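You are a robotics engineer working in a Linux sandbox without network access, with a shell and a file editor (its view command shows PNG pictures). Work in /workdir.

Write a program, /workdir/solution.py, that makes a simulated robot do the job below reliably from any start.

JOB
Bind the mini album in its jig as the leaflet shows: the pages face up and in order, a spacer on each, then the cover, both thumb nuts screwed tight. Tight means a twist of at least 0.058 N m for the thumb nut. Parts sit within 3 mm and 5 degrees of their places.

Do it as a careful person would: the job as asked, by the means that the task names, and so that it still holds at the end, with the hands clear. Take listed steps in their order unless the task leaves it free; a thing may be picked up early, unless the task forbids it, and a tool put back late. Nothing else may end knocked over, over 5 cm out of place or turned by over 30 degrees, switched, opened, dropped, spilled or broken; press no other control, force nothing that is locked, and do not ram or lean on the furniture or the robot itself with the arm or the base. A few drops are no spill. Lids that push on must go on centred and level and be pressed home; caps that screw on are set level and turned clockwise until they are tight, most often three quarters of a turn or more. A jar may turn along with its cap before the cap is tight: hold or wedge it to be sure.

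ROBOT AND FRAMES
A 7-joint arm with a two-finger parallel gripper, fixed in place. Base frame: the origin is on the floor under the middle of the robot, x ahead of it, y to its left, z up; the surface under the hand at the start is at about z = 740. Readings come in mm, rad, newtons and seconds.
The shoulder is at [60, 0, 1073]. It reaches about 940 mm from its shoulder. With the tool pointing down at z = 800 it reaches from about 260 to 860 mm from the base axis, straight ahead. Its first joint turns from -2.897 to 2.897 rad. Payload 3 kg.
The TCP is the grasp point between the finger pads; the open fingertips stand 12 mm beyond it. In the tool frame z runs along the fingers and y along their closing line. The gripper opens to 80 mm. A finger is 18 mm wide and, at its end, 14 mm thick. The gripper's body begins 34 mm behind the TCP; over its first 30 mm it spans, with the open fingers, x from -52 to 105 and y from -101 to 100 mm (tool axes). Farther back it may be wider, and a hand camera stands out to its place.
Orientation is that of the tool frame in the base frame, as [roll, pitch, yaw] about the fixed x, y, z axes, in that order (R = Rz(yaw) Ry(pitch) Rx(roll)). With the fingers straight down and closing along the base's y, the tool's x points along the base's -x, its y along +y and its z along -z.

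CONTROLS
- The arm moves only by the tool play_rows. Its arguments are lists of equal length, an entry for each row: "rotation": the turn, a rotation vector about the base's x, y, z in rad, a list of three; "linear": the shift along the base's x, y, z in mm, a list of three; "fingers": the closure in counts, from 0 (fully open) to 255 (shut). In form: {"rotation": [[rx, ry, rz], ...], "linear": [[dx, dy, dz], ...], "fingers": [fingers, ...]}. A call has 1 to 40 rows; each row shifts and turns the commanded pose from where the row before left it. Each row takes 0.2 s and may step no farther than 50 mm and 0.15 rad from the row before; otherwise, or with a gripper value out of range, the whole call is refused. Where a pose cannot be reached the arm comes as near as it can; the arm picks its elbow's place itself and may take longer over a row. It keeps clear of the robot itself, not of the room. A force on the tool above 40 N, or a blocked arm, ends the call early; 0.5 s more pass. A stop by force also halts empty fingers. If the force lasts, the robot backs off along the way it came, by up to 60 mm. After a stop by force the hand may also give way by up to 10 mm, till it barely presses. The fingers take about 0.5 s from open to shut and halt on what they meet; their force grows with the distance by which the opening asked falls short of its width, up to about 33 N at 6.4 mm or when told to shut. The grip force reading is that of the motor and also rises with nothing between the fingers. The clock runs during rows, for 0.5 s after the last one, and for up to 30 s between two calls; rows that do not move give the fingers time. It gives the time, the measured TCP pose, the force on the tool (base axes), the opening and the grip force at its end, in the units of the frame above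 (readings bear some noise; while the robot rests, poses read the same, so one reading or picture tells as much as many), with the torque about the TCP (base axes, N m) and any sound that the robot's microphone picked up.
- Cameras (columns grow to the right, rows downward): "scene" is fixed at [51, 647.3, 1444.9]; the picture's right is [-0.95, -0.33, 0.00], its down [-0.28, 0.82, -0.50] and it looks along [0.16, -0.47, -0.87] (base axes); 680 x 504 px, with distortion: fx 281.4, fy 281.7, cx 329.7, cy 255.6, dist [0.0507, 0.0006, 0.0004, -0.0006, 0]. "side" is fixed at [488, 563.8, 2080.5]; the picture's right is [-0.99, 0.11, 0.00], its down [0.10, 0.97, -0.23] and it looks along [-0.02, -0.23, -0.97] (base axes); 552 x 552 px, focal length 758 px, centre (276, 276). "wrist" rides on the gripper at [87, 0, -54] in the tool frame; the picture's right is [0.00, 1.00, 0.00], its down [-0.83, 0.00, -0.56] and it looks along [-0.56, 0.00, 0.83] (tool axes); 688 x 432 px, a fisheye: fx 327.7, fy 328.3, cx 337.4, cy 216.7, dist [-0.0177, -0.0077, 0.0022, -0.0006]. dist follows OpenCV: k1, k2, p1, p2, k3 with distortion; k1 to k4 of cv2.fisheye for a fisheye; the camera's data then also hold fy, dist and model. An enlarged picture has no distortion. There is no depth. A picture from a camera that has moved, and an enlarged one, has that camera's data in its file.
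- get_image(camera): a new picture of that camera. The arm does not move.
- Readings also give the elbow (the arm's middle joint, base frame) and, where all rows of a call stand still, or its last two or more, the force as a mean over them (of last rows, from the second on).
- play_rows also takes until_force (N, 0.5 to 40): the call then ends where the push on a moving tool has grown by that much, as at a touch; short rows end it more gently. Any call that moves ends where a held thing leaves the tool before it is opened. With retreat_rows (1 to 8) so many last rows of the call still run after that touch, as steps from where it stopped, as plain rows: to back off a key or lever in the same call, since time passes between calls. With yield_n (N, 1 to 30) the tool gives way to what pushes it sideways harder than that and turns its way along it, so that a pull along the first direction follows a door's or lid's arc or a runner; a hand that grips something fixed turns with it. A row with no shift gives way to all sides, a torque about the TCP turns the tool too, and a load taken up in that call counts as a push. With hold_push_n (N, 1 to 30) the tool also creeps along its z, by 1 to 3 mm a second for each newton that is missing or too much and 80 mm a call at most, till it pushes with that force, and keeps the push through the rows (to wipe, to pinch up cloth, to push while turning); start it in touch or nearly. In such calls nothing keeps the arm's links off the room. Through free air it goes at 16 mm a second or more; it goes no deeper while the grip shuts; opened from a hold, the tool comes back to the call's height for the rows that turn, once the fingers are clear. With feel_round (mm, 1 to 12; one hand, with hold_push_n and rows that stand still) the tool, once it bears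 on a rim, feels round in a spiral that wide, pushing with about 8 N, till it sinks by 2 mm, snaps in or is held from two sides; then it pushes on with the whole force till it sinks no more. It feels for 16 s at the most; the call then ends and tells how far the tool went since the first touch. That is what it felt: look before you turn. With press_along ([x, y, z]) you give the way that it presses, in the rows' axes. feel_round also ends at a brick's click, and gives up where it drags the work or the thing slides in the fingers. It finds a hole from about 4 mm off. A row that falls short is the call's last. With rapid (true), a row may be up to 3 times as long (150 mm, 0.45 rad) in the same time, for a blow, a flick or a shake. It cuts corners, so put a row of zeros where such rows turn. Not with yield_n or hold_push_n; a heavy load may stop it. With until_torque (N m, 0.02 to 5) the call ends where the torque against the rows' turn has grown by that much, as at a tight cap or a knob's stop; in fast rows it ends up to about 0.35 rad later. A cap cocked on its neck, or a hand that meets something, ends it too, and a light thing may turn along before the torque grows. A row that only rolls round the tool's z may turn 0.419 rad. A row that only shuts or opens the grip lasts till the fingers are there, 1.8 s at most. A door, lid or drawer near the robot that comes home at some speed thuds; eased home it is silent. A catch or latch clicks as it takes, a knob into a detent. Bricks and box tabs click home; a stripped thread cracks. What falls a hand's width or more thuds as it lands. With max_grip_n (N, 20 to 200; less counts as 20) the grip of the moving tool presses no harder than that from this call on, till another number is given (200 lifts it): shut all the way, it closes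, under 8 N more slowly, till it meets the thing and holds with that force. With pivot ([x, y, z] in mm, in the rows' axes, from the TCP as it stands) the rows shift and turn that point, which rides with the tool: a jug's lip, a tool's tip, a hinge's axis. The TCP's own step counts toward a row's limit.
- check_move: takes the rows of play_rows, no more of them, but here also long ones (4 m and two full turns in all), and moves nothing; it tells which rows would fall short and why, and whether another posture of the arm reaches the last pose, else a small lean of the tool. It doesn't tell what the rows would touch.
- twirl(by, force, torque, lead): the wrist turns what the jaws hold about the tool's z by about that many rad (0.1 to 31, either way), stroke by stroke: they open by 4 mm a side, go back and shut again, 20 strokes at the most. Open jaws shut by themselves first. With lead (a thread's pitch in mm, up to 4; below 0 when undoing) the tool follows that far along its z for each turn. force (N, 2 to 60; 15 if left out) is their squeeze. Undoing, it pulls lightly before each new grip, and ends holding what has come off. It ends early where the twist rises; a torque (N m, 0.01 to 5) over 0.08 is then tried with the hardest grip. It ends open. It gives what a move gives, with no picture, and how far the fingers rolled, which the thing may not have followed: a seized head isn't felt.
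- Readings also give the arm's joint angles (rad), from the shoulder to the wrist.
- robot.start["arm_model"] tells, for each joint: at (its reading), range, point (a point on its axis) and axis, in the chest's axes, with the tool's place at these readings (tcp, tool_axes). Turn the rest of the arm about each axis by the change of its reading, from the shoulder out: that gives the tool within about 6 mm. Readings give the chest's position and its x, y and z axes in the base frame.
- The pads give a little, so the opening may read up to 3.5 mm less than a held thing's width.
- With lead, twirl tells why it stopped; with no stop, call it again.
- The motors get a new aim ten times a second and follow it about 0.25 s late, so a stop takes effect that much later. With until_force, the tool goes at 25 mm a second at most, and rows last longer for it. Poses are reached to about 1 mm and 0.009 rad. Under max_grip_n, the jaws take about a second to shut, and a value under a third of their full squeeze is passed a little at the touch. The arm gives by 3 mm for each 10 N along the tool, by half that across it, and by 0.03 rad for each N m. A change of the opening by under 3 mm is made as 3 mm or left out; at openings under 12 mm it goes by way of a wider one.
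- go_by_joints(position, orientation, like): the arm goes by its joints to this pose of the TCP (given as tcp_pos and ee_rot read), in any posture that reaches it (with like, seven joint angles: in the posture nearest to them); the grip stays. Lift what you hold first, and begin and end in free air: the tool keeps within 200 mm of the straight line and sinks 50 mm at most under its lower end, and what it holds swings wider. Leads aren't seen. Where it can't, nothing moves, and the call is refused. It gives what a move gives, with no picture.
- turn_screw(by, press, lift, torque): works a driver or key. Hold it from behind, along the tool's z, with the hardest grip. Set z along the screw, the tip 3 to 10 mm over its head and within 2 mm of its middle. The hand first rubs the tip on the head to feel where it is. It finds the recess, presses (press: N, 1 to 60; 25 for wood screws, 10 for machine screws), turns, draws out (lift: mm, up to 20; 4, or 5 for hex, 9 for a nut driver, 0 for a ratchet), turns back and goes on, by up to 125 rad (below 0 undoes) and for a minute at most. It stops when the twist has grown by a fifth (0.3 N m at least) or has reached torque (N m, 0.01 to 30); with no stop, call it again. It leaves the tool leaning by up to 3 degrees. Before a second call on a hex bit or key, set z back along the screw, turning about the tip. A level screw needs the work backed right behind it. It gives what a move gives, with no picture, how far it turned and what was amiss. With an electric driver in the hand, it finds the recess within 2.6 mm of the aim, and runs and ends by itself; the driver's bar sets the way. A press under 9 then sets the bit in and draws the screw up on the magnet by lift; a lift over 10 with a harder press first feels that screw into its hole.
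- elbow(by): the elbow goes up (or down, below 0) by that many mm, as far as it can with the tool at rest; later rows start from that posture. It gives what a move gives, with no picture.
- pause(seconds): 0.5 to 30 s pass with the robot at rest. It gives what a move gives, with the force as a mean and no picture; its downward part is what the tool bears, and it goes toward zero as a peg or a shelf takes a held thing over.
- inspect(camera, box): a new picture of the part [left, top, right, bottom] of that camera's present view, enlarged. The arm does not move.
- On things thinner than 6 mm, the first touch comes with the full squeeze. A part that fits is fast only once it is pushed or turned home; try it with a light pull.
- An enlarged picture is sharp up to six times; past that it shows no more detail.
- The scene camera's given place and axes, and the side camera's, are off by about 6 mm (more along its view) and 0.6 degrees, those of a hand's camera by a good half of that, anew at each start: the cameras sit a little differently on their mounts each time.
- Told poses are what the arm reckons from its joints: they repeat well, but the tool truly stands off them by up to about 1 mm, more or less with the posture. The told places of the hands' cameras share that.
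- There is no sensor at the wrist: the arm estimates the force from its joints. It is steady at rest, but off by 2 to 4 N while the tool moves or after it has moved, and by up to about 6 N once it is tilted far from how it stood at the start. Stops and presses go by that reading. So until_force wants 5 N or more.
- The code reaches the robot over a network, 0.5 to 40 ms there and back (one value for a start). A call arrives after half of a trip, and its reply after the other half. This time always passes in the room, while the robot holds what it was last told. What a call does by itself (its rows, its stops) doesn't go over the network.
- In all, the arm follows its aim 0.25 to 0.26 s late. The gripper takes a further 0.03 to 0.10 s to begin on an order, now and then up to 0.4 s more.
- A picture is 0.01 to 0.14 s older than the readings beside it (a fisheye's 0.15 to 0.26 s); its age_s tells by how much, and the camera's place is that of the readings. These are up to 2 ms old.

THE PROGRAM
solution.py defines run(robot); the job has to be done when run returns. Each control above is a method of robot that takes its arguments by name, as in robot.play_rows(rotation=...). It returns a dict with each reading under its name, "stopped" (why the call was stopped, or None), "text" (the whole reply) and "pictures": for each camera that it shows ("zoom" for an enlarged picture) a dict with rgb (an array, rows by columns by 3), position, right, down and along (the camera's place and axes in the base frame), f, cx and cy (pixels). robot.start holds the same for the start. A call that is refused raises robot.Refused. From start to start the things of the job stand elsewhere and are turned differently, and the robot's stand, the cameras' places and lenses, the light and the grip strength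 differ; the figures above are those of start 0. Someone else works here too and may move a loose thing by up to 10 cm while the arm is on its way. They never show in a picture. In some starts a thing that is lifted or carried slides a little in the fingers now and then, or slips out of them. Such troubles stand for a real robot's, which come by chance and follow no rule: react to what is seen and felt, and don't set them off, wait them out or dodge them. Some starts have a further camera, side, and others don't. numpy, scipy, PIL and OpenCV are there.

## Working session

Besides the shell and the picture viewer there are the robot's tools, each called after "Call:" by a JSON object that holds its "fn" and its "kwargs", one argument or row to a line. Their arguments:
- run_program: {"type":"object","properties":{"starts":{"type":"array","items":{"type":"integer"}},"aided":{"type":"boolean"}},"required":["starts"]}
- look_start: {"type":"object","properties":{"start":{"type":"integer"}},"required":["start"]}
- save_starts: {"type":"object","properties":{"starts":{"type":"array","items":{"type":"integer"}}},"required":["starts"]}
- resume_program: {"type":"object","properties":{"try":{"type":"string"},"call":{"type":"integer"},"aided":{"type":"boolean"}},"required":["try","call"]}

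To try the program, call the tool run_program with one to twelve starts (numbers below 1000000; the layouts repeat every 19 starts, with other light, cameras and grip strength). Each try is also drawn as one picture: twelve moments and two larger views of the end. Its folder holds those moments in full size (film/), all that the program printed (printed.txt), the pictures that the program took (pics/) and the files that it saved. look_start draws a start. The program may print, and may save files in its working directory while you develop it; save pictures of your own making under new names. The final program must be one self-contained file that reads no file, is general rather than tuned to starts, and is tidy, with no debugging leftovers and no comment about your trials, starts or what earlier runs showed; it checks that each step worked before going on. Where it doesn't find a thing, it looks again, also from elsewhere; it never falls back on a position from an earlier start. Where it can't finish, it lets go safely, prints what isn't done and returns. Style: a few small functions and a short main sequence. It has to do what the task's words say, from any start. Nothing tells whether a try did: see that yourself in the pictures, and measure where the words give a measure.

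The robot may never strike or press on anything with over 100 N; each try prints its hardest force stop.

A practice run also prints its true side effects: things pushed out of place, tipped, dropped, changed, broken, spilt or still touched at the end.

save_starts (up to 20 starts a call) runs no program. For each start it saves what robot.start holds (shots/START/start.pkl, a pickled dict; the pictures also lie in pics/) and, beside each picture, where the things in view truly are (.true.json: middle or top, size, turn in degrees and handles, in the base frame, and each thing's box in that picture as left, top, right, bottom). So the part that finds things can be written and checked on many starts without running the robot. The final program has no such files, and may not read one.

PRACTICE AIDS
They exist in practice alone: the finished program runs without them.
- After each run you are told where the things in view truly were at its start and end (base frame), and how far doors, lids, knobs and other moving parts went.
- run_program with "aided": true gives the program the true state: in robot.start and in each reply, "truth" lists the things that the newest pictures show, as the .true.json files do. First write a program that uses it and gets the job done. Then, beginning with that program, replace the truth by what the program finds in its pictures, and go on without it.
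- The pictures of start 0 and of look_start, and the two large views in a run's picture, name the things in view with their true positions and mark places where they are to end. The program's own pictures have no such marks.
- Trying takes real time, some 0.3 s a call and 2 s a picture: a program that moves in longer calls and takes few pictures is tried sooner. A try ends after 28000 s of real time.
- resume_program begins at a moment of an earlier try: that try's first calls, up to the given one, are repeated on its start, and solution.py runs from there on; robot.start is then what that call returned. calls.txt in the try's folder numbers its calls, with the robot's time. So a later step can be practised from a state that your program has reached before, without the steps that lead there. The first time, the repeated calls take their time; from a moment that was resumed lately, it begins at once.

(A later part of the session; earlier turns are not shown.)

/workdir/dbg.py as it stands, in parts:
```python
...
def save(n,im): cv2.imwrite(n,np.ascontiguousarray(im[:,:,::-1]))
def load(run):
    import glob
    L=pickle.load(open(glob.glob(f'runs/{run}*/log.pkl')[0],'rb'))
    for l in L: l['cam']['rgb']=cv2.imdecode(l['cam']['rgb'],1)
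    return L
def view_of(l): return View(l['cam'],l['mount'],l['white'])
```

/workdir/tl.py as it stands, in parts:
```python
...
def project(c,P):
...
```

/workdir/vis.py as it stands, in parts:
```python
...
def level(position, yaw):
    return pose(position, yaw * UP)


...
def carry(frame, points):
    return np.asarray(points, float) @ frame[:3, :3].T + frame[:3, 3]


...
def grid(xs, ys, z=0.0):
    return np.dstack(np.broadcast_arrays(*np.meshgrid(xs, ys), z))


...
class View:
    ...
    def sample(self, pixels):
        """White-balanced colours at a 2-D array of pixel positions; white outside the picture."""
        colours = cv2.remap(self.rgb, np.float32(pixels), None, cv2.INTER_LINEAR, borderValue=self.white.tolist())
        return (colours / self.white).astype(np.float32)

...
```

```bash
cd /workdir && cat dev.py build.sh summ.py mont.py; sed -n 1,260p runs/038_start212/calls.txt | cut -c1-60 | tr '\n' ';' | cut -c1-7500
```

```text
import pickle
LOG, TAG = [], [""]
np.set_printoptions(suppress=True, precision=2, linewidth=200, legacy="1.25")
def show(F): return f"{F[:3,3].round(2)} ypr {np.degrees(Rotation.from_matrix(F[:3,:3]).as_euler('ZYX')).round(2)}"
NOTES, JOINTS = [], []
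def note(*a): NOTES.append(f"[{len(LOG)-1}] " + " ".join(str(x) for x in a))
def dump():
    np.savetxt("joints.txt", np.array(JOINTS), fmt="%7.2f")
    open("notes.txt", "w").write("\n".join(NOTES) + "\n")
    for l in LOG:
        l["cam"] = dict(l["cam"]); l["cam"]["rgb"] = cv2.imencode(".png", l["cam"]["rgb"])[1]
    pickle.dump(LOG, open("log.pkl", "wb"))
def recheck(arm, bench):
    for x in (-POST_X, POST_X):
        standing, _ = look_on_posts(arm, bench, NUT, x)
        grip = standing @ holds(NUT, standing)[0][1]
        arm.travel(lifted(grip, 20), bench.album); arm.open(opening_for(NUT)); arm.move(grip, step=3); arm.shut(200)
        ok = arm.twirl(2, 0.1)
        note("RECHECK", x, ok, arm.reading.get("fingers rolled"))
        arm.open(opening_for(NUT))
    arm.move(lifted(arm.aim, 60), step=12)
#!/bin/sh
cd /workdir
if [ "$1" = final ]; then cat vis.py arm.py main.py | grep -v '#D$' > solution.py; else cat vis.py dev.py arm.py ${1:-main.py} > solution.py; fi
python -m py_compile solution.py
import sys,glob,re
for d in sorted(glob.glob(f'runs/{sys.argv[1]}_*'),key=lambda d:int(d.split('start')[1])):
    try: N=open(d+'/notes.txt').read().splitlines()
    except OSError: print(d,'no notes'); continue
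    print('==',d,'levels',sum(' level ' in l for l in N),'| looks',N[-1].split(']')[0][1:],'|',N[-1][-14:])
    for l in N:
        w=l.split()
        odd=any(k in l for k in ('STOP','FAILED','CRACK','FAR'))
        if w[1]=='close':
            q=float(re.search(r' ([\d.]+) \[',l)[1]); odd|=q<0.72
        if w[1]=='hold': odd|=float(w[2])>0 and 'slid' not in N[N.index(l)+1]
        if w[1]=='on': odd|=float(l.split(']')[1].split()[-1])>1.0
        if w[1]=='posts': odd|=max(abs(float(x)) for x in l.split('[')[2].split(']')[0].split())>1.3
        if w[1]=='PLACED':
            v=[float(x) for x in re.search(r'\[([^\]]*)\] ypr',l[6:])[1].split()]
            q=max(eval(re.findall(r'\[[^\[\]]*\]',l)[-1])); odd|=abs(v[2])>1.6 or q<0.75
        if w[1]=='level': odd|=float(re.search(r' q ([\d.]+)',l)[1])<0.6
        if w[1]=='nut':
            a,b=[[float(x) for x in g.split()] for g in re.findall(r'\[([^\]]*)\] ypr',l[6:])]
            odd|=max(abs(p-q) for p,q in zip(a,b))>1.3
        if w[1]=='twirl': odd|=w[2] not in ('0.11','0.1')
        if w[1]=='RECHECK': odd|=w[3]!='True' or float(w[4])>0.15
        if odd: print('  ',l[:int(sys.argv[2]) if len(sys.argv)>2 else 170])
from dbg import *
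import sys
ims=[];cache={}
for a in sys.argv[1:]:
    r,k=a.split(':'); cache.setdefault(r,None)
    if cache[r] is None: cache[r]=load(r)
    i=cache[r][int(k)]['cam']['rgb']
    if i.shape[0]==432: i=i[:400,144:544]
    i=cv2.resize(i,(480,480),interpolation=cv2.INTER_AREA if i.shape[0]>480 else cv2.INTER_CUBIC); cv2.putText(i,a,(4,16),0,.55,(255,255,0),1,cv2.LINE_AA); ims.append(i)
while len(ims)>4 and len(ims)%4: ims.append(ims[0]*0)
save('v/a.png',np.vstack([np.hstack(ims[i:i+4]) for i in range(0,len(ims),4)]))
1 4.4 s play_rows;2 4.4 s get_image;3 6.7 s play_rows;4 6.7 s get_image;5 8.4 s play_rows;6 8.5 s get_image;7 10.8 s play_rows;8 10.8 s inspect;9 14.2 s play_rows;10 14.2 s inspect;11 18.4 s play_rows;12 18.4 s inspect;13 22.6 s play_rows;14 22.6 s inspect;15 25.4 s play_rows;16 25.4 s inspect;17 27.5 s play_rows;18 27.6 s inspect;19 28.9 s play_rows;20 33.1 s play_rows;21 33.1 s get_image;22 38.3 s play_rows;23 38.3 s inspect;24 39.5 s play_rows;25 45.1 s play_rows;26 46.6 s play_rows;27 48.5 s play_rows;28 50.9 s play_rows;29 52.0 s play_rows;30 53.0 s play_rows;31 56.5 s play_rows;32 57.6 s play_rows;33 57.6 s inspect;34 61.7 s play_rows;35 65.6 s play_rows;36 74.2 s play_rows;37 75.7 s play_rows;38 76.8 s play_rows;39 77.6 s play_rows;40 79.7 s play_rows;41 81.0 s play_rows;42 82.3 s play_rows;43 85.9 s play_rows;44 87.0 s play_rows;45 87.0 s inspect;46 90.0 s play_rows;47 90.0 s get_image;48 95.4 s play_rows;49 95.4 s inspect;50 96.8 s play_rows;51 102.0 s play_rows;52 103.0 s play_rows;53 105.1 s play_rows;54 106.2 s play_rows;55 107.0 s play_rows;56 110.5 s play_rows;57 110.5 s get_image;58 115.6 s play_rows;59 115.6 s inspect;60 117.3 s play_rows;61 122.5 s play_rows;62 123.4 s play_rows;63 125.6 s play_rows;64 126.7 s play_rows;65 127.4 s play_rows;66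 131.2 s play_rows;67 131.2 s get_image;68 136.4 s play_rows;69 140.3 s play_rows;70 147.2 s play_rows;71 148.4 s play_rows;72 150.9 s play_rows;73 153.0 s play_rows;74 154.4 s play_rows;75 158.1 s play_rows;76 158.1 s get_image;77 163.1 s play_rows;78 163.2 s inspect;79 164.4 s play_rows;80 169.6 s play_rows;81 172.1 s play_rows;82 173.2 s play_rows;83 175.4 s play_rows;84 176.3 s play_rows;85 177.0 s play_rows;86 181.2 s play_rows;87 181.2 s get_image;88 186.9 s play_rows;89 186.9 s inspect;90 188.8 s play_rows;91 193.6 s play_rows;92 194.5 s play_rows;93 196.7 s play_rows;94 197.8 s play_rows;95 198.5 s play_rows;96 202.8 s play_rows;97 202.9 s get_image;98 208.5 s play_rows;99 212.4 s play_rows;100 220.6 s play_rows;101 221.7 s play_rows;102 224.3 s play_rows;103 226.4 s play_rows;104 227.7 s play_rows;105 231.8 s play_rows;106 231.9 s get_image;107 237.6 s play_rows;108 237.7 s inspect;109 239.4 s play_rows;110 244.9 s play_rows;111 245.9 s play_rows;112 247.6 s play_rows;113 249.1 s play_rows;114 250.7 s play_rows;115 250.7 s inspect;116 252.6 s play_rows;117 252.6 s inspect;118 254.3 s play_rows;119 254.3 s inspect;120 260.0 s play_rows;121 261.4 s play_rows;122 261.4 s inspect;123 263.9 s play_rows;124 265.1 s play_rows;125 266.6 s play_rows;126 270.1 s play_rows;127 271.2 s play_rows;128 271.3 s inspect;129 274.1 s play_rows;130 274.1 s get_image;131 279.6 s play_rows;132 279.6 s inspect;133 282.8 s play_rows;134 288.2 s play_rows;135 289.3 s play_rows;136 291.0 s play_rows;137 292.1 s play_rows;138 293.3 s play_rows;139 297.0 s play_rows;140 298.5 s play_rows;141 298.6 s inspect;142 301.1 s play_rows;143 301.1 s get_image;144 307.5 s play_rows;145 307.6 s inspect;146 308.9 s play_rows;147 314.3 s play_rows;148 315.4 s play_rows;149 317.1 s play_rows;150 319.3 s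 play_rows;151 320.6 s play_rows;152 320.6 s inspect;153 322.4 s play_rows;154 322.5 s inspect;155 324.1 s play_rows;156 324.1 s inspect;157 329.8 s play_rows;158 331.1 s play_rows;159 331.1 s inspect;160 333.8 s play_rows;161 334.9 s play_rows;162 336.6 s play_rows;163 340.1 s play_rows;164 341.4 s play_rows;165 341.4 s inspect;166 344.0 s play_rows;167 344.1 s get_image;168 349.8 s play_rows;169 349.8 s inspect;170 351.2 s play_rows;171 356.7 s play_rows;172 358.1 s play_rows;173 360.0 s play_rows;174 362.7 s play_rows;175 364.1 s play_rows;176 364.1 s inspect;177 366.0 s play_rows;178 366.0 s inspect;179 367.7 s play_rows;180 367.7 s inspect;181 373.4 s play_rows;182 374.7 s play_rows;183 374.7 s inspect;184 377.2 s play_rows;185 378.3 s play_rows;186 379.9 s play_rows;187 383.4 s play_rows;188 384.5 s play_rows;189 384.5 s inspect;190 387.2 s play_rows;191 387.3 s get_image;192 392.6 s play_rows;193 392.7 s inspect;194 395.9 s play_rows;195 400.8 s play_rows;196 401.7 s play_rows;197 403.8 s play_rows;198 405.2 s play_rows;199 406.1 s play_rows;200 410.2 s play_rows;201 410.3 s get_image;202 414.5 s play_rows;203 414.5 s inspect;204 417.7 s play_rows;205 422.4 s play_rows;206 423.4 s play_rows;207 425.5 s play_rows;208 426.8 s play_rows;209 427.8 s play_rows;210 431.1 s play_rows;211 431.1 s get_image;212 437.0 s play_rows;213 440.9 s play_rows;214 448.8 s play_rows;215 449.9 s play_rows;216 452.4 s play_rows;217 454.6 s play_rows;218 455.9 s play_rows;219 456.6 s play_rows;220 460.8 s play_rows;221 460.8 s get_image;222 464.3 s play_rows;223 464.3 s get_image;224 470.6 s play_rows;225 470.7 s inspect;226 473.9 s play_rows;227 479.2 s play_rows;228 480.3 s play_rows;229 482.0 s play_rows;230 484.8 s play_rows;231 486.3 s play_rows;232 486.3 s inspect;233 488.2 s play_rows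;234 488.2 s inspect;235 489.8 s play_rows;236 489.9 s inspect;237 495.5 s play_rows;238 496.9 s play_rows;239 496.9 s inspect;240 498.5 s play_rows;241 498.6 s inspect;242 504.2 s play_rows;243 505.5 s play_rows;244 505.6 s inspect;245 508.0 s play_rows;246 509.1 s play_rows;247 510.7 s play_rows;248 514.2 s play_rows;249 515.5 s play_rows;250 515.5 s inspect;251 518.1 s play_rows;252 518.1 s get_image;253 523.2 s play_rows;254 523.3 s inspect;255 524.5 s play_rows;256 529.8 s play_rows;257 531.4 s play_rows;258 533.3 s play_rows;259 536.2 s play_rows;260 537.7 s play_rows;
```

```bash
cd /workdir && cp main.py main_v038.py && cp arm.py arm_v038.py && cp vis.py vis_v038.py && ./build.sh && echo built
```

```text
built
```

Call:
{"fn": "run_program", "kwargs": {
  "starts": [212]
}}

```text
start 212: the program ran to its end; ended at 1091 s after 384 calls; force stops 0; side effects: none; picture: runs/039_start212/film.png
truly, at the start (base frame, mm): heart page middle [-13.0, 483.0, 755.0], turned 13.0 degrees; spacer strip middle [180.0, 317.0, 754.0], turned -17.0 degrees; star page middle [411.0, 399.0, 755.0], turned -12.0 degrees; spacer strip middle [190.0, 350.0, 754.0], turned -17.0 degrees; leaf page middle [4.0, 395.0, 755.0], turned 10.0 degrees; spacer strip middle [200.0, 382.0, 754.0], turned -17.0 degrees; butterfly page middle [439.0, 577.0, 755.0], turned -6.0 degrees; spacer strip middle [210.0, 415.0, 754.0], turned -17.0 degrees; flower page middle [-30.0, 572.0, 755.0], turned 9.0 degrees; spacer strip middle [219.0, 448.0, 754.0], turned -17.0 degrees; album cover middle [425.0, 488.0, 753.0], turned -8.0 degrees; thumb nut middle [106.0, 447.0, 746.0], turned 7.0 degrees; thumb nut middle [230.0, 586.0, 746.0], turned -69.0 degrees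; album back middle [213.0, 528.0, 778.0], turned 0.0 degrees; spacer rest middle [200.0, 382.0, 746.0], turned -17.0 degrees; page rest middle [425.0, 488.0, 746.0], turned -9.0 degrees
truly, at the end (base frame, mm): heart page middle [214.0, 528.0, 762.0], turned 0.0 degrees; spacer strip middle [213.0, 549.0, 763.0], turned 0.0 degrees; star page middle [214.0, 528.0, 768.0], turned 0.0 degrees; spacer strip middle [214.0, 549.0, 769.0], turned 0.0 degrees; leaf page middle [214.0, 528.0, 774.0], turned 0.0 degrees; spacer strip middle [214.0, 549.0, 775.0], turned 0.0 degrees; butterfly page middle [214.0, 528.0, 780.0], turned 0.0 degrees; spacer strip middle [214.0, 549.0, 781.0], turned 0.0 degrees; flower page middle [214.0, 528.0, 785.0], turned 0.0 degrees; spacer strip middle [214.0, 549.0, 786.0], turned 0.0 degrees; album cover middle [214.0, 528.0, 790.0], turned 0.0 degrees; thumb nut middle [259.0, 549.0, 797.0], turned -155.0 degrees; thumb nut middle [169.0, 549.0, 797.0], turned 128.0 degrees; album back middle [214.0, 528.0, 778.0], turned 0.0 degrees; spacer rest middle [200.0, 382.0, 746.0], turned -17.0 degrees; page rest middle [-13.0, 483.0, 746.0], turned 11.0 degrees
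```

```bash
cd /workdir && python summ.py 039 | grep -v " FAR 0"; sed -n 1,45p runs/039_start212/notes.txt | cut -c1-200; sed -n 1,70p runs/039_start212/calls.txt | tr '\n' ';'; ls runs/039_start212 runs/038_start212
```

```text
== runs/039_start212 levels 45 | looks 100 | 0] DONE 1091.0
   [78] FAR-refused 0.64 0.79 [-4.6   0.08  1.1 ] ypr [ 0.16 -1.42  2.31]
   [88] close thumb nut 0.35 [231.08 586.2  750.5 ] ypr [90. -0. -0.] twist -0.5 0.12
[-1] album guess 0.93 [210. 528. 759.] ypr [0. 0. 0.]
[0] album 0.95 0.98 [212.21 528.65 760.55] ypr [ 0.06  0.01 -0.03]
[8] mount [-0.06  0.4   3.77] ypr [-0.05 -0.29  0.06] album [213.65 527.82 759.43] ypr [-0.03 -0.05 -0.  ] 1.0
[8] leaflet [144.62   0.08   1.05] -239 192
[9]   seen 0.79 1.0 True [-225.41  -44.32   -4.69] ypr [12.77  0.03  0.01]
[9] hold -3.8 [-225.41  -44.32   -4.69] ypr [12.77  0.03  0.01] lean 0.0 0.0 1.0 [ 97.   51.5  74.8 117.5 111.8]
[10] close heart page 0.88 [-12.36 483.65 753.69] ypr [12.74 -0.18 -0.37] twist -2.3 1.429
[10] at grip [-0.  -0.3  0.4] [-0.5, -0.4, -0.5]
[11]   level 44 err [[-0.0, -0.85, 0.97], [-0.0, -0.53, 0.5]] q 0.89 off [[-0.0, -0.85], [-0.0, -0.53]] F -0.6 held [-0.1  0.   8.5] 57.0
[12]   level 37.5 err [[-0.36, -0.45, 0.41], [-0.36, -0.09, 0.26]] q 0.88 off [[-0.36, -0.45], [-0.36, -0.09]] F -0.1 held [-0.   0.1  8. ] 57.0
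[13]   level 34 err [[-0.45, -0.59, -0.11], [-0.45, -0.24, -0.24]] q 0.85 off [[-0.45, -0.59], [-0.45, -0.24]] F 0.3 held [-0.1 -0.1  8.5] 57.0
[14]   level 28.5 err [[0.08, 0.3, -0.12], [0.08, 0.08, 0.07]] q 0.84 off [[0.08, 0.3], [0.08, 0.08]] F -1.8 held [-0.2  0.1  8.4] 57.0
[15]   posts [ 0.33 -0.15 -0.39] 1.0
[15] PLACED heart page [ 0.28 -0.21  0.5 ] ypr [0.03 0.05 0.05] [0.96, 0.96, 0.96, 0.96, 0.51, 0.82, 0.04, 0.01, 0.01] 74.8
[15]   spine 1.0
[16]   seen 0.85 0.92 True [  7.17 -80.55  -2.88] ypr [-16.59   0.05  -0.01]
[16]   seen 0.83 0.79 True [  -2.6  -113.11   -2.77] ypr [-16.43   0.05  -0.02]
[16]   seen 0.82 0.91 True [ -31.84 -211.11   -3.45] ypr [-16.51   0.05  -0.01]
[16]   seen 0.81 0.92 True [ -12.63 -145.83   -4.23] ypr [-16.38   0.05  -0.02]
[16]   seen 0.8 0.91 True [ -21.96 -178.6    -3.65] ypr [-16.44   0.05  -0.01]
[16]   seen 0.76 0.44 False [-268.89  -54.94   -2.85] ypr [-79.37   0.01  -0.05]
[16]   seen 0.69 0.34 False [-172.61  -40.6    -5.89] ypr [-78.97   0.01  -0.05]
[16]   seen 0.43 0.27 False [ 198.54 -166.84   -2.64] ypr [-11.63   0.05  -0.01]
[16] hold -2.99 [ -31.84 -211.11   -3.45] ypr [-16.51   0.05  -0.01] lean 0.0 0.0 1.0 [116.4  49.7 124.4 115.4 123.1]
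[17] close spacer strip 0.85 [180.6  317.53 756.37] ypr [-16.67   0.25   0.21] twist -2.3 1.51
[17] at grip [ 0.2  0.1 -0.3] [0.8, -0.4, 0.2]
[18]   level 44 err [[0.1, 0.36, -1.03], [0.1, 0.23, -0.41]] q 0.85 off [[0.1, 0.36], [0.1, 0.23]] F 0.1 held [-0.2  0.2  8.3] 14.7
[19]   level 37.5 err [[0.13, 0.36, -0.37], [0.13, 0.26, -0.33]] q 0.86 off [[0.13, 0.36], [0.13, 0.26]] F -0.8 held [-0.4  0.2  8.4] 14.7
[20]   level 34 err [[0.05, 0.15, 0.33], [0.05, 0.04, 0.45]] q 0.86 off [[0.05, 0.15], [0.05, 0.04]] F -1.2 held [-0.1 -0.1  8.3] 14.7
[21]   level 28.5 err [[0.16, -0.11, -0.28], [0.16, -0.02, -0.15]] q 0.73 off [[0.16, -0.11], [0.16, -0.02]] F -0.4 held [-0.4 -0.1  8.2] 14.7
[22]   posts [ 0.04 -0.33 -0.39] 1.0
[22] PLACED spacer strip [-0.38 -0.04  0.17] ypr [ 0.02 -0.01 -0.  ] [0.96, 0.96, 0.01, 0.03, 0.03, 0.03, 0.03, 0.0] 120.7
[22]   spine 1.0
[23]   seen 0.82 0.86 True [ 197.82 -128.82   -4.84] ypr [-11.89   0.08  -0.01]
[23]   seen 0.38 0.24 True [206.24 -92.38  -6.28] ypr [168.1   -0.05   0.01]
[23] hold -1.57 [ 197.82 -128.82   -4.84] ypr [-11.89   0.08  -0.01] lean 0.0 0.0 1.0 [108.7  92.9  82.2  48.9  82.6]
[24] close star page 0.96 [411.34 398.58 753.93] ypr [-12.03  -0.26  -0.2 ] twist -1.86 1.059
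[24] at grip [-0.4  0.1 -0. ] [0.5, -0.5, 0.0]
[25]   level 44 err [[-0.06, 0.72, 0.64], [-0.06, 0.5, 0.22]] q 0.84 off [[-0.06, 0.72], [-0.06, 0.5]] F -0.1 held [-0.   0.2  8.4] 57.0
[26]   level 37.5 err [[0.86, 0.02, -0.08], [0.86, -0.19, -0.01]] q 0.78 off [[0.86, 0.02], [0.86, -0.19]] F -0.4 held [-0.4  0.2  8.5] 57.0
[27]   level 34 err [[-0.22, 0.03, 0.33], [-0.22, -0.19, 0.43]] q 0.77 off [[-0.22, 0.03], [-0.22, -0.19]] F -0.3 held [-0.4  0.2  8.3] 57.0
[28]   level 28.5 err [[-0.41, 0.06, 0.63], [-0.41, 0.15, -0.2]] q 0.8 off [[-0.41, 0.06], [-0.41, 0.15]] F 0.1 held [-0.6  0.2  8.1] 57.0
[29]   posts [ 0.01 -0.18  0.11] 1.0
[29] PLACED star page [ 0.13 -0.11  0.33] ypr [ 0.1   0.07 -0.01] [0.88, 0.88, 0.88, 0.35, 0.35, 0.63, 0.03] 164.9
[29]   spine 1.0
1 4.5 s play_rows;2 4.6 s get_image;3 6.8 s play_rows;4 6.9 s get_image;5 8.6 s play_rows;6 8.7 s get_image;7 11.0 s play_rows;8 11.0 s inspect;9 14.4 s play_rows;10 14.4 s inspect;11 18.6 s play_rows;12 18.6 s inspect;13 22.8 s play_rows;14 22.8 s inspect;15 25.6 s play_rows;16 25.6 s inspect;17 27.8 s play_rows;18 27.8 s inspect;19 29.5 s play_rows;20 33.7 s play_rows;21 33.7 s get_image;22 39.6 s play_rows;23 39.6 s inspect;24 40.9 s play_rows;25 46.4 s play_rows;26 47.8 s play_rows;27 49.7 s play_rows;28 52.5 s play_rows;29 53.8 s play_rows;30 53.8 s inspect;31 55.8 s play_rows;32 55.8 s inspect;33 57.6 s play_rows;34 57.6 s inspect;35 63.5 s play_rows;36 64.8 s play_rows;37 64.8 s inspect;38 67.4 s play_rows;39 68.6 s play_rows;40 70.1 s play_rows;41 73.6 s play_rows;42 74.8 s play_rows;43 74.8 s inspect;44 78.0 s play_rows;45 78.0 s get_image;46 83.9 s play_rows;47 84.0 s inspect;48 87.2 s play_rows;49 92.5 s play_rows;50 93.7 s play_rows;51 95.4 s play_rows;52 98.1 s play_rows;53 99.6 s play_rows;54 99.7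 s inspect;55 101.6 s play_rows;56 101.6 s inspect;57 103.3 s play_rows;58 103.4 s inspect;59 109.1 s play_rows;60 110.4 s play_rows;61 110.5 s inspect;62 113.2 s play_rows;63 114.3 s play_rows;64 115.8 s play_rows;65 119.4 s play_rows;66 120.7 s play_rows;67 120.7 s inspect;68 123.5 s play_rows;69 123.5 s get_image;70 130.0 s play_rows;runs/038_start212:
calls.txt
film.png
printed.txt
solution.py

runs/039_start212:
calls.txt
film
film.png
joints.txt
log.pkl
notes.txt
pics
printed.txt
solution.py
```

```bash
cd /workdir && cat > solution.py <<'EOF'
import cv2
def run(robot):
    print(robot.start["text"])
    for cam in ("wrist", "scene"):
        p = robot.get_image(camera=cam)["pictures"][cam]
        cv2.imwrite(f"my_{cam}.png", p["rgb"][..., ::-1])
    p = robot.inspect(camera="wrist", box=[184, 70, 494, 420])["pictures"]["zoom"]
    cv2.imwrite("my_zoom.png", p["rgb"][..., ::-1])
    print(robot.pause(seconds=1)["text"])
EOF
```

```text
(no output)
```

Call:
{"fn": "resume_program", "kwargs": {
  "try": "038_start212",
  "call": 51
}}

```text
start 212: the program ran to its end; ended at 104 s after 4 calls; force stops 0; side effects: none; picture: runs/040_start212/film.png
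truly, at the start (base frame, mm): heart page middle [-13.0, 483.0, 755.0], turned 13.0 degrees; spacer strip middle [180.0, 317.0, 754.0], turned -17.0 degrees; star page middle [411.0, 399.0, 755.0], turned -12.0 degrees; spacer strip middle [190.0, 350.0, 754.0], turned -17.0 degrees; leaf page middle [4.0, 395.0, 755.0], turned 10.0 degrees; spacer strip middle [200.0, 382.0, 754.0], turned -17.0 degrees; butterfly page middle [439.0, 577.0, 755.0], turned -6.0 degrees; spacer strip middle [210.0, 415.0, 754.0], turned -17.0 degrees; flower page middle [-30.0, 572.0, 755.0], turned 9.0 degrees; spacer strip middle [219.0, 448.0, 754.0], turned -17.0 degrees; album cover middle [425.0, 488.0, 753.0], turned -8.0 degrees; thumb nut middle [106.0, 447.0, 746.0], turned 7.0 degrees; thumb nut middle [230.0, 586.0, 746.0], turned -69.0 degrees; album back middle [213.0, 528.0, 778.0], turned 0.0 degrees; spacer rest middle [200.0, 382.0, 746.0], turned -17.0 degrees; page rest middle [425.0, 488.0, 746.0], turned -9.0 degrees
truly, at the end (base frame, mm): heart page middle [209.0, 517.0, 765.0], turned 0.0 degrees; spacer strip middle [180.0, 317.0, 754.0], turned -17.0 degrees; star page middle [411.0, 399.0, 755.0], turned -12.0 degrees; spacer strip middle [190.0, 350.0, 754.0], turned -17.0 degrees; leaf page middle [4.0, 395.0, 755.0], turned 10.0 degrees; spacer strip middle [200.0, 382.0, 754.0], turned -17.0 degrees; butterfly page middle [439.0, 577.0, 755.0], turned -6.0 degrees; spacer strip middle [210.0, 415.0, 754.0], turned -17.0 degrees; flower page middle [-30.0, 572.0, 755.0], turned 9.0 degrees; spacer strip middle [219.0, 448.0, 754.0], turned -17.0 degrees; album cover middle [425.0, 488.0, 753.0], turned -8.0 degrees; thumb nut middle [106.0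, 447.0, 746.0], turned 7.0 degrees; thumb nut middle [230.0, 586.0, 746.0], turned -69.0 degrees; album back middle [213.0, 528.0, 778.0], turned 0.0 degrees; spacer rest middle [200.0, 382.0, 746.0], turned -17.0 degrees; page rest middle [425.0, 488.0, 746.0], turned -9.0 degrees
clock: 102.0
tcp_pos: [211.9, 517.9, 778.3]
ee_rot: [3.129, -0.047, 3.135]
force: [-0.1, -1.3, -1.3]
moment: [0.05, -0.3, 0.11]
width: 67.8
grasp_force: 0.1
joint angles: [1.375, 0.517, -0.079, 2.225, 0.223, 0.41, 1.108]
elbow: [110.9, 221.9, 1306.9]
joints allow a turn about the tool's z of: [1.396, -5.585]
chest position: [0.1, 0.2, 1073.1]
chest axes: [[1.0, 0.0, 0.0], [0.0, 1.0, 0.0], [0.0, 0.0, 1.0]]
stopped in row 23: the force on the tool changed by as much as was asked; the commanded pose now lies on the row's line, as far along as the tool got
clock: 103.8
tcp_pos: [211.7, 517.9, 778.3]
ee_rot: [3.131, -0.047, 3.135]
force: [-0.1, -1.3, -1.2]
mean force: [0.02, -1.38, -1.18]
moment: [0.05, -0.29, 0.12]
width: 67.8
grasp_force: 0.1
joint angles: [1.375, 0.517, -0.08, 2.224, 0.222, 0.412, 1.11]
elbow: [110.9, 221.9, 1306.9]
chest position: [0.1, 0.2, 1073.1]
chest axes: [[1.0, 0.0, 0.0], [0.0, 1.0, 0.0], [0.0, 0.0, 1.0]]
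```

```bash
cd /workdir && ls runs/040_start212 && python -c "
import cv2,numpy as np
d='runs/040_start212/'
a=cv2.imread(d+'my_wrist.png');z=cv2.imread(d+'my_zoom.png');s=cv2.imread(d+'my_scene.png')
f=lambda i:cv2.resize(i,(int(i.shape[1]*500/i.shape[0]),500))
cv2.imwrite('v/a.png',np.hstack([f(a),f(z)]))"
```

```text
calls.txt
film
film.png
my_scene.png
my_wrist.png
my_zoom.png
pics
printed.txt
solution.py
```

View /workdir/v/a.png

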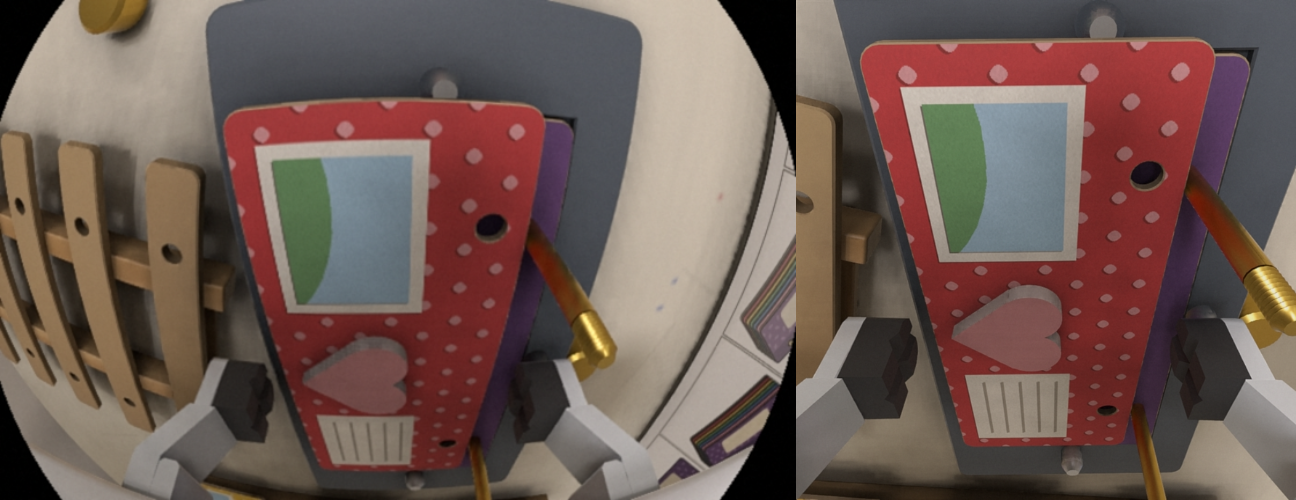

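```bash
cd /workdir && sed -n 261,400p runs/038_start212/calls.txt | tr '\n' ';'; cat dbg.py
```

```text
261 537.8 s inspect;262 539.6 s play_rows;263 539.7 s inspect;264 541.3 s play_rows;265 541.4 s inspect;266 547.0 s play_rows;267 548.4 s play_rows;268 548.4 s inspect;269 550.7 s play_rows;270 551.8 s play_rows;271 553.3 s play_rows;272 556.9 s play_rows;273 558.0 s play_rows;274 558.0 s inspect;275 560.6 s play_rows;276 560.7 s get_image;277 566.1 s play_rows;278 566.1 s inspect;279 569.3 s play_rows;280 574.7 s play_rows;281 575.8 s play_rows;282 577.5 s play_rows;283 579.5 s play_rows;284 580.8 s play_rows;285 580.8 s inspect;286 582.3 s play_rows;287 582.3 s inspect;288 584.1 s play_rows;289 584.1 s inspect;290 585.8 s play_rows;291 585.8 s inspect;292 591.5 s play_rows;293 592.8 s play_rows;294 592.8 s inspect;295 594.9 s play_rows;296 595.8 s play_rows;297 597.1 s play_rows;298 600.7 s play_rows;299 602.0 s play_rows;300 602.0 s inspect;301 604.5 s play_rows;302 604.5 s get_image;303 610.3 s play_rows;304 610.3 s inspect;305 611.3 s play_rows;306 616.8 s play_rows;307 618.2 s play_rows;308 620.1 s play_rows;309 623.0 s play_rows;310 624.4 s play_rows;311 624.4 s inspect;312 626.2 s play_rows;313 626.3 s inspect;314 627.9 s play_rows;315 628.0 s inspect;316 633.6 s play_rows;317 635.0 s play_rows;318 635.0 s inspect;319 636.8 s play_rows;320 638.0 s play_rows;321 639.3 s play_rows;322 642.8 s play_rows;323 644.0 s play_rows;324 644.0 s inspect;325 646.5 s play_rows;326 646.6 s get_image;327 649.1 s play_rows;328 649.2 s get_image;329 652.4 s play_rows;330 652.5 s get_image;331 655.9 s play_rows;332 655.9 s get_image;333 659.2 s play_rows;334 659.3 s get_image;335 663.3 s play_rows;336 663.4 s get_image;337 666.8 s play_rows;338 666.8 s get_image;339 670.3 s play_rows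;340 670.3 s get_image;341 674.4 s play_rows;342 674.4 s get_image;343 677.9 s play_rows;344 677.9 s get_image;345 681.4 s play_rows;346 681.4 s get_image;347 685.5 s play_rows;348 685.5 s get_image;349 688.0 s play_rows;350 690.1 s play_rows;from vis import *
import vis; vis.note=print
import pickle
np.set_printoptions(suppress=True,precision=2,linewidth=200)
def show(F): return f"{F[:3,3].round(2)} ypr {np.degrees(Rotation.from_matrix(F[:3,:3]).as_euler('ZYX')).round(2)}"
def overlay(part,view,F,reach=0.5,scale=1,im=None):
    if im is None: im=cv2.resize(view.camera['rgb'],None,fx=scale,fy=scale,interpolation=cv2.INTER_CUBIC)
    P=np.vstack(part.outline(carry(inverse(F),view.frame[:3,3])))[:,:3]
    for u in view.project(carry(F,P)): cv2.circle(im,tuple(int(x) for x in np.round(((u+.5)*scale-.5)*16)),12,(255,255,255),-1,cv2.LINE_AA,4)
    for u in match_edges(part,view,F,reach)[1]: cv2.circle(im,tuple(int(x) for x in np.round(((u+.5)*scale-.5)*16)),12,(0,255,0),-1,cv2.LINE_AA,4)
    return im
def save(n,im): cv2.imwrite(n,np.ascontiguousarray(im[:,:,::-1]))
def load(run):
    import glob
    L=pickle.load(open(glob.glob(f'runs/{run}*/log.pkl')[0],'rb'))
    for l in L: l['cam']['rgb']=cv2.imdecode(l['cam']['rgb'],1)
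    return L
def view_of(l): return View(l['cam'],l['mount'],l['white'])
```

Call:
{"fn": "resume_program", "kwargs": {
  "try": "038_start212",
  "call": 129
}}

```text
start 212: the program ran to its end; ended at 276 s after 4 calls; force stops 1, the hardest at 40 N; side effects: none; picture: runs/041_start212/film.png
truly, at the start (base frame, mm): heart page middle [-13.0, 483.0, 755.0], turned 13.0 degrees; spacer strip middle [180.0, 317.0, 754.0], turned -17.0 degrees; star page middle [411.0, 399.0, 755.0], turned -12.0 degrees; spacer strip middle [190.0, 350.0, 754.0], turned -17.0 degrees; leaf page middle [4.0, 395.0, 755.0], turned 10.0 degrees; spacer strip middle [200.0, 382.0, 754.0], turned -17.0 degrees; butterfly page middle [439.0, 577.0, 755.0], turned -6.0 degrees; spacer strip middle [210.0, 415.0, 754.0], turned -17.0 degrees; flower page middle [-30.0, 572.0, 755.0], turned 9.0 degrees; spacer strip middle [219.0, 448.0, 754.0], turned -17.0 degrees; album cover middle [425.0, 488.0, 753.0], turned -8.0 degrees; thumb nut middle [106.0, 447.0, 746.0], turned 7.0 degrees; thumb nut middle [230.0, 586.0, 746.0], turned -69.0 degrees; album back middle [213.0, 528.0, 778.0], turned 0.0 degrees; spacer rest middle [200.0, 382.0, 746.0], turned -17.0 degrees; page rest middle [425.0, 488.0, 746.0], turned -9.0 degrees
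truly, at the end (base frame, mm): heart page middle [214.0, 529.0, 762.0], turned 0.0 degrees; spacer strip middle [180.0, 317.0, 754.0], turned -17.0 degrees; star page middle [411.0, 399.0, 755.0], turned -12.0 degrees; spacer strip middle [190.0, 350.0, 754.0], turned -17.0 degrees; leaf page middle [4.0, 395.0, 755.0], turned 10.0 degrees; spacer strip middle [200.0, 382.0, 754.0], turned -17.0 degrees; butterfly page middle [439.0, 577.0, 755.0], turned -6.0 degrees; spacer strip middle [210.0, 415.0, 754.0], turned -17.0 degrees; flower page middle [-30.0, 572.0, 755.0], turned 9.0 degrees; spacer strip middle [219.0, 450.0, 754.0], turned -18.0 degrees; album cover middle [425.0, 488.0, 753.0], turned -8.0 degrees; thumb nut middle [106.0, 447.0, 746.0], turned 7.0 degrees; thumb nut middle [230.0, 586.0, 746.0], turned -69.0 degrees; album back middle [213.0, 528.0, 778.0], turned 0.0 degrees; spacer rest middle [200.0, 382.0, 746.0], turned -17.0 degrees; leaflet middle [179.0, 758.0, 873.0], turned 4.0 degrees
clock: 274.1
tcp_pos: [213.8, 488.5, 1049.1]
ee_rot: [-3.14, -0.499, -1.571]
force: [1.3, -1.7, -1.6]
mean force: [1.21, -1.89, -1.13]
moment: [0.23, 0.02, -0.15]
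width: 80.0
grasp_force: 0.1
joint angles: [1.141, 0.216, 0.188, 1.806, -0.154, 1.609, -0.202]
elbow: [107.0, 139.9, 1364.1]
joints allow a turn about the tool's z of: [2.269, -3.491]
chest position: [0.1, 0.2, 1073.1]
chest axes: [[1.0, 0.0, 0.0], [0.0, 1.0, 0.0], [0.0, 0.0, 1.0]]
stops so far: 1, the hardest at 40 N
clock: 275.8
tcp_pos: [213.8, 488.5, 1049.2]
ee_rot: [-3.14, -0.497, -1.571]
force: [1.2, -1.7, -1.5]
mean force: [1.22, -1.69, -1.43]
moment: [0.24, 0.01, -0.15]
width: 80.0
grasp_force: 0.1
joint angles: [1.141, 0.216, 0.188, 1.806, -0.154, 1.609, -0.202]
elbow: [107.0, 139.9, 1364.1]
chest position: [0.1, 0.2, 1073.1]
chest axes: [[1.0, 0.0, 0.0], [0.0, 1.0, 0.0], [0.0, 0.0, 1.0]]
stops so far: 1, the hardest at 40 N
```

Call:
{"fn": "resume_program", "kwargs": {
  "try": "038_start212",
  "call": 142
}}

```text
start 212: the program ran to its end; ended at 305 s after 4 calls; force stops 0; side effects: none; picture: runs/042_start212/film.png
truly, at the start (base frame, mm): heart page middle [-13.0, 483.0, 755.0], turned 13.0 degrees; spacer strip middle [180.0, 317.0, 754.0], turned -17.0 degrees; star page middle [411.0, 399.0, 755.0], turned -12.0 degrees; spacer strip middle [190.0, 350.0, 754.0], turned -17.0 degrees; leaf page middle [4.0, 395.0, 755.0], turned 10.0 degrees; spacer strip middle [200.0, 382.0, 754.0], turned -17.0 degrees; butterfly page middle [439.0, 577.0, 755.0], turned -6.0 degrees; spacer strip middle [210.0, 415.0, 754.0], turned -17.0 degrees; flower page middle [-30.0, 572.0, 755.0], turned 9.0 degrees; spacer strip middle [219.0, 448.0, 754.0], turned -17.0 degrees; album cover middle [425.0, 488.0, 753.0], turned -8.0 degrees; thumb nut middle [106.0, 447.0, 746.0], turned 7.0 degrees; thumb nut middle [230.0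, 586.0, 746.0], turned -69.0 degrees; album back middle [213.0, 528.0, 778.0], turned 0.0 degrees; spacer rest middle [200.0, 382.0, 746.0], turned -17.0 degrees; page rest middle [425.0, 488.0, 746.0], turned -9.0 degrees
truly, at the end (base frame, mm): heart page middle [214.0, 529.0, 762.0], turned 0.0 degrees; spacer strip middle [213.0, 549.0, 763.0], turned 0.0 degrees; star page middle [411.0, 399.0, 755.0], turned -12.0 degrees; spacer strip middle [190.0, 350.0, 754.0], turned -17.0 degrees; leaf page middle [4.0, 395.0, 755.0], turned 10.0 degrees; spacer strip middle [200.0, 382.0, 754.0], turned -17.0 degrees; butterfly page middle [439.0, 577.0, 755.0], turned -6.0 degrees; spacer strip middle [210.0, 415.0, 754.0], turned -17.0 degrees; flower page middle [-30.0, 572.0, 755.0], turned 9.0 degrees; spacer strip middle [219.0, 450.0, 754.0], turned -18.0 degrees; album cover middle [425.0, 488.0, 753.0], turned -8.0 degrees; thumb nut middle [106.0, 447.0, 746.0], turned 7.0 degrees; thumb nut middle [230.0, 586.0, 746.0], turned -69.0 degrees; leaflet middle [179.0, 758.0, 873.0], turned 4.0 degrees; album back middle [213.0, 528.0, 778.0], turned 0.0 degrees; page rest middle [425.0, 488.0, 746.0], turned -9.0 degrees
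clock: 302.8
tcp_pos: [233.0, 621.1, 1032.4]
ee_rot: [3.051, -0.489, -1.382]
force: [1.3, -0.9, -1.7]
mean force: [1.46, -1.67, -1.19]
moment: [-0.02, 0.09, -0.05]
width: 80.0
grasp_force: 0.1
joint angles: [1.033, 0.775, 0.52, 1.056, -0.401, 1.887, -0.251]
elbow: [164.0, 254.9, 1248.1]
joints allow a turn about the tool's z of: [2.443, -3.491]
chest position: [0.1, 0.2, 1073.1]
chest axes: [[1.0, 0.0, 0.0], [0.0, 1.0, 0.0], [0.0, 0.0, 1.0]]
stops so far: 1, the hardest at 40 N
clock: 304.5
tcp_pos: [233.1, 621.1, 1032.5]
ee_rot: [3.051, -0.489, -1.382]
force: [1.3, -1.0, -1.6]
mean force: [1.32, -0.99, -1.62]
moment: [-0.01, 0.09, -0.04]
width: 80.0
grasp_force: 0.0
joint angles: [1.033, 0.775, 0.52, 1.056, -0.401, 1.887, -0.251]
elbow: [164.2, 254.9, 1248.9]
chest position: [0.1, 0.2, 1073.1]
chest axes: [[1.0, 0.0, 0.0], [0.0, 1.0, 0.0], [0.0, 0.0, 1.0]]
stops so far: 1, the hardest at 40 N
```

```bash
cd /workdir && cat drop.py; echo ------; cat short.py; echo -----; diff main_drop.py main.py | head -60; python - <<'EOF'
from dbg import *
L=load('039_start212')
v=view_of(L[8])
A=level([213.65,527.82,759.43],0)
ims=[]
for k in (3,5,8):
    v=view_of(L[k]); v.mount=L[10]['mount']
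    pts=carry(A,grid(np.arange(-100,100,.25),np.arange(55,-55,-.25),7))
    im=np.uint8(np.clip(v.sample(v.project(pts))*200,0,255)).copy()
    for x in range(-100,100,10): cv2.line(im,(4*(x+100),0),(4*(x+100),8),(255,0,0))
    ims.append(im)
save('v/a.png',np.vstack(ims[:2]))
EOF
```

```text
# practice only: opens the fingers for a moment during the first carry of each part
import random
RNG = random.Random()
DROP = dict(rows=None, done=set())
_play, _shut = Arm.play, Arm.shut
def shut(self, force=20):
    w = _shut(self, force)
    if TAG[0] not in DROP["done"] and w > 10:
        DROP["done"].add(TAG[0]); DROP["rows"] = RNG.uniform(0.12, 1.0); DROP["w"] = w; DROP["armed"] = True
    return w
_travel = Arm.travel
def travel(self, target, album):
    if not DROP.get("armed") or self.fingers != 255: return _travel(self, target, album)
    DROP["armed"] = False
    calls = []
    def fake(s, poses, **o): calls.append(poses); s.aim = poses[-1] if poses else s.aim; return True
    aim = self.aim.copy(); Arm.play = fake; _travel(self, target, album); Arm.play = _play; self.aim = aim
    poses = [p for c in calls for p in c]
    k = max(2, int(DROP["rows"] * len(poses)))
    poses = (poses + [poses[-1]] * 3)[:k + 2]
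    shifts, turns = [], []
    for t in poses:
        shifts.append((t[:3, 3] - self.aim[:3, 3]).tolist()); turns.append(Rotation.from_matrix(t[:3, :3] @ self.aim[:3, :3].T).as_rotvec().tolist()); self.aim = t
    loose = int(255 * (1 - (DROP["w"] + 5) / 80))
    self.reading = self.robot.play_rows(rotation=turns[-40:], linear=shifts[-40:], fingers=[255] * k + [loose] * 2)
    self.aim = self.tool; self.fingers = loose
    note("DROP", TAG[0], round(DROP["rows"], 2), carry(inverse(album), poses[k][:3, 3]).round(), self.reading["text"].count("thud"))
    self.play([self.aim] * 3)
    raise Slipped
Arm.shut, Arm.travel = shut, travel
_survey = survey
def survey(arm):
    RNG.seed(int(sum(arm.robot.start["pictures"]["wrist"]["position"]) * 1000))
    return _survey(arm)
------


def run(robot):
    arm = Arm(robot)
    try:
        bench = survey(arm)
        for part in ORDER[:2]:
            add_layer(arm, bench, part)
    except (Unfinished, robot.Refused) as trouble:
        print(trouble)
    finally:
        dump()
-----
2a3,4
> # ---- The job ----
> 
6c8
< BENCH_SIDE = block((348, 348), (-300, 400), (-20, 260), 10)
---
> SIDE_WALL = block((348, 348), (-300, 400), (-20, 260), 10)
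7a10,11
> # Below their threads the posts are wider; a part that circles on its way down finds its way over that step.
> HELIX = [pose((1.5 * np.cos(k * np.pi / 4), 1.5 * np.sin(k * np.pi / 4), 4 - k / 6)) for k in range(25)]
32c36
<         return np.vstack([self.leaflet, self.stack(), self.posts(), carry(self.album, JIG), carry(self.album, BENCH_SIDE)])
---
>         return np.vstack([self.leaflet, self.stack(), self.posts(), carry(self.album, np.vstack([JIG, SIDE_WALL]))])
34,35c38,39
<     def find_posts(self, view, enough):
<         """The album back has play in its jig, so its pose is renewed where a view shows enough of the posts."""
---
>     def find_posts(self, view):
>         """The album back has play in its jig, so its pose is renewed where a view shows the posts well."""
38c42
<         if share > enough:
---
>         if share > 0.75:
114c118
<     """The ways to take the part, plainest first: its pose, and the tool's pose in its frame."""
---
>     """The ways to take the part with its near end in view, plainest first: its pose, and the tool's in its frame."""
118,119c122
<     return [(frame, hand_over(turn, (x, 0, FINGERTIP - 3.5))) for x in (0, -14, 14, -28, 28)
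<             for turn in (np.eye(4), HALF_TURN)]
---
>     return [(frame, hand_over(turn, (x, 0, FINGERTIP - 3.5))) for x in (0, -14, -28) for turn in (np.eye(4), HALF_TURN)]
127,128c130,132
<     tried = sum(np.linalg.norm((tool - other)[:3, 3]) < 10 and abs(tool - other)[:3, :3].max() < 0.3 for other in failed)
<     return crowding + awkward + 3 * (tried + bench.blocks(part, tool)) + 5 * (abs(wrist_twist(tool)) > 2.7) + 20 * (not in_reach(tool))
---
>     tried = sum(np.linalg.norm((tool - old)[:3, 3]) < 10 and abs(tool - old)[:3, :3].max() < 0.3 for old in failed)
>     strained = 5 * (abs(wrist_twist(tool)) > 2.7) + 20 * (not in_reach(tool))
>     return crowding + awkward + strained + 3 * (tried + bench.blocks(part, tool))
160c164,168
<     frame, share = fit(part, arm.look(ZOOM), frame, STANDING if part is NUT else LOOSE, WIDE)
---
>     view = arm.look(ZOOM)
>     frame, share = fit(part, view, frame, STANDING if part is NUT else LOOSE, WIDE)
>     if part is NUT and share < 0.3:
>         spot = search(NUT, view, frame[:3, 3], 30, 1)[0][1]
>         frame, share = fit(NUT, view, level(spot[:3, 3], yaw_of(frame)), STANDING, WIDE)
168c176,177
<     if np.linalg.norm((arm.tool - grip)[:3, 3]) < 2.7 and abs(arm.shut(200 if part in (SPACER, NUT) else 20) - part.width) < 3.5:
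---
>     force = 200 if part in (SPACER, NUT) else 20
>     if np.linalg.norm((arm.tool - grip)[:3, 3]) < 2.7 and abs(arm.shut(force) - part.width) < 3.5:
181c190
<         arm.move(lifted(touch, 18), lifted(touch, -12), step=2.5, until_force=6)
---
>         arm.move(lifted(touch, 18), lifted(touch, -12), step=1.5, until_force=6)
201a211
>         arm.untangle()
222c232
```

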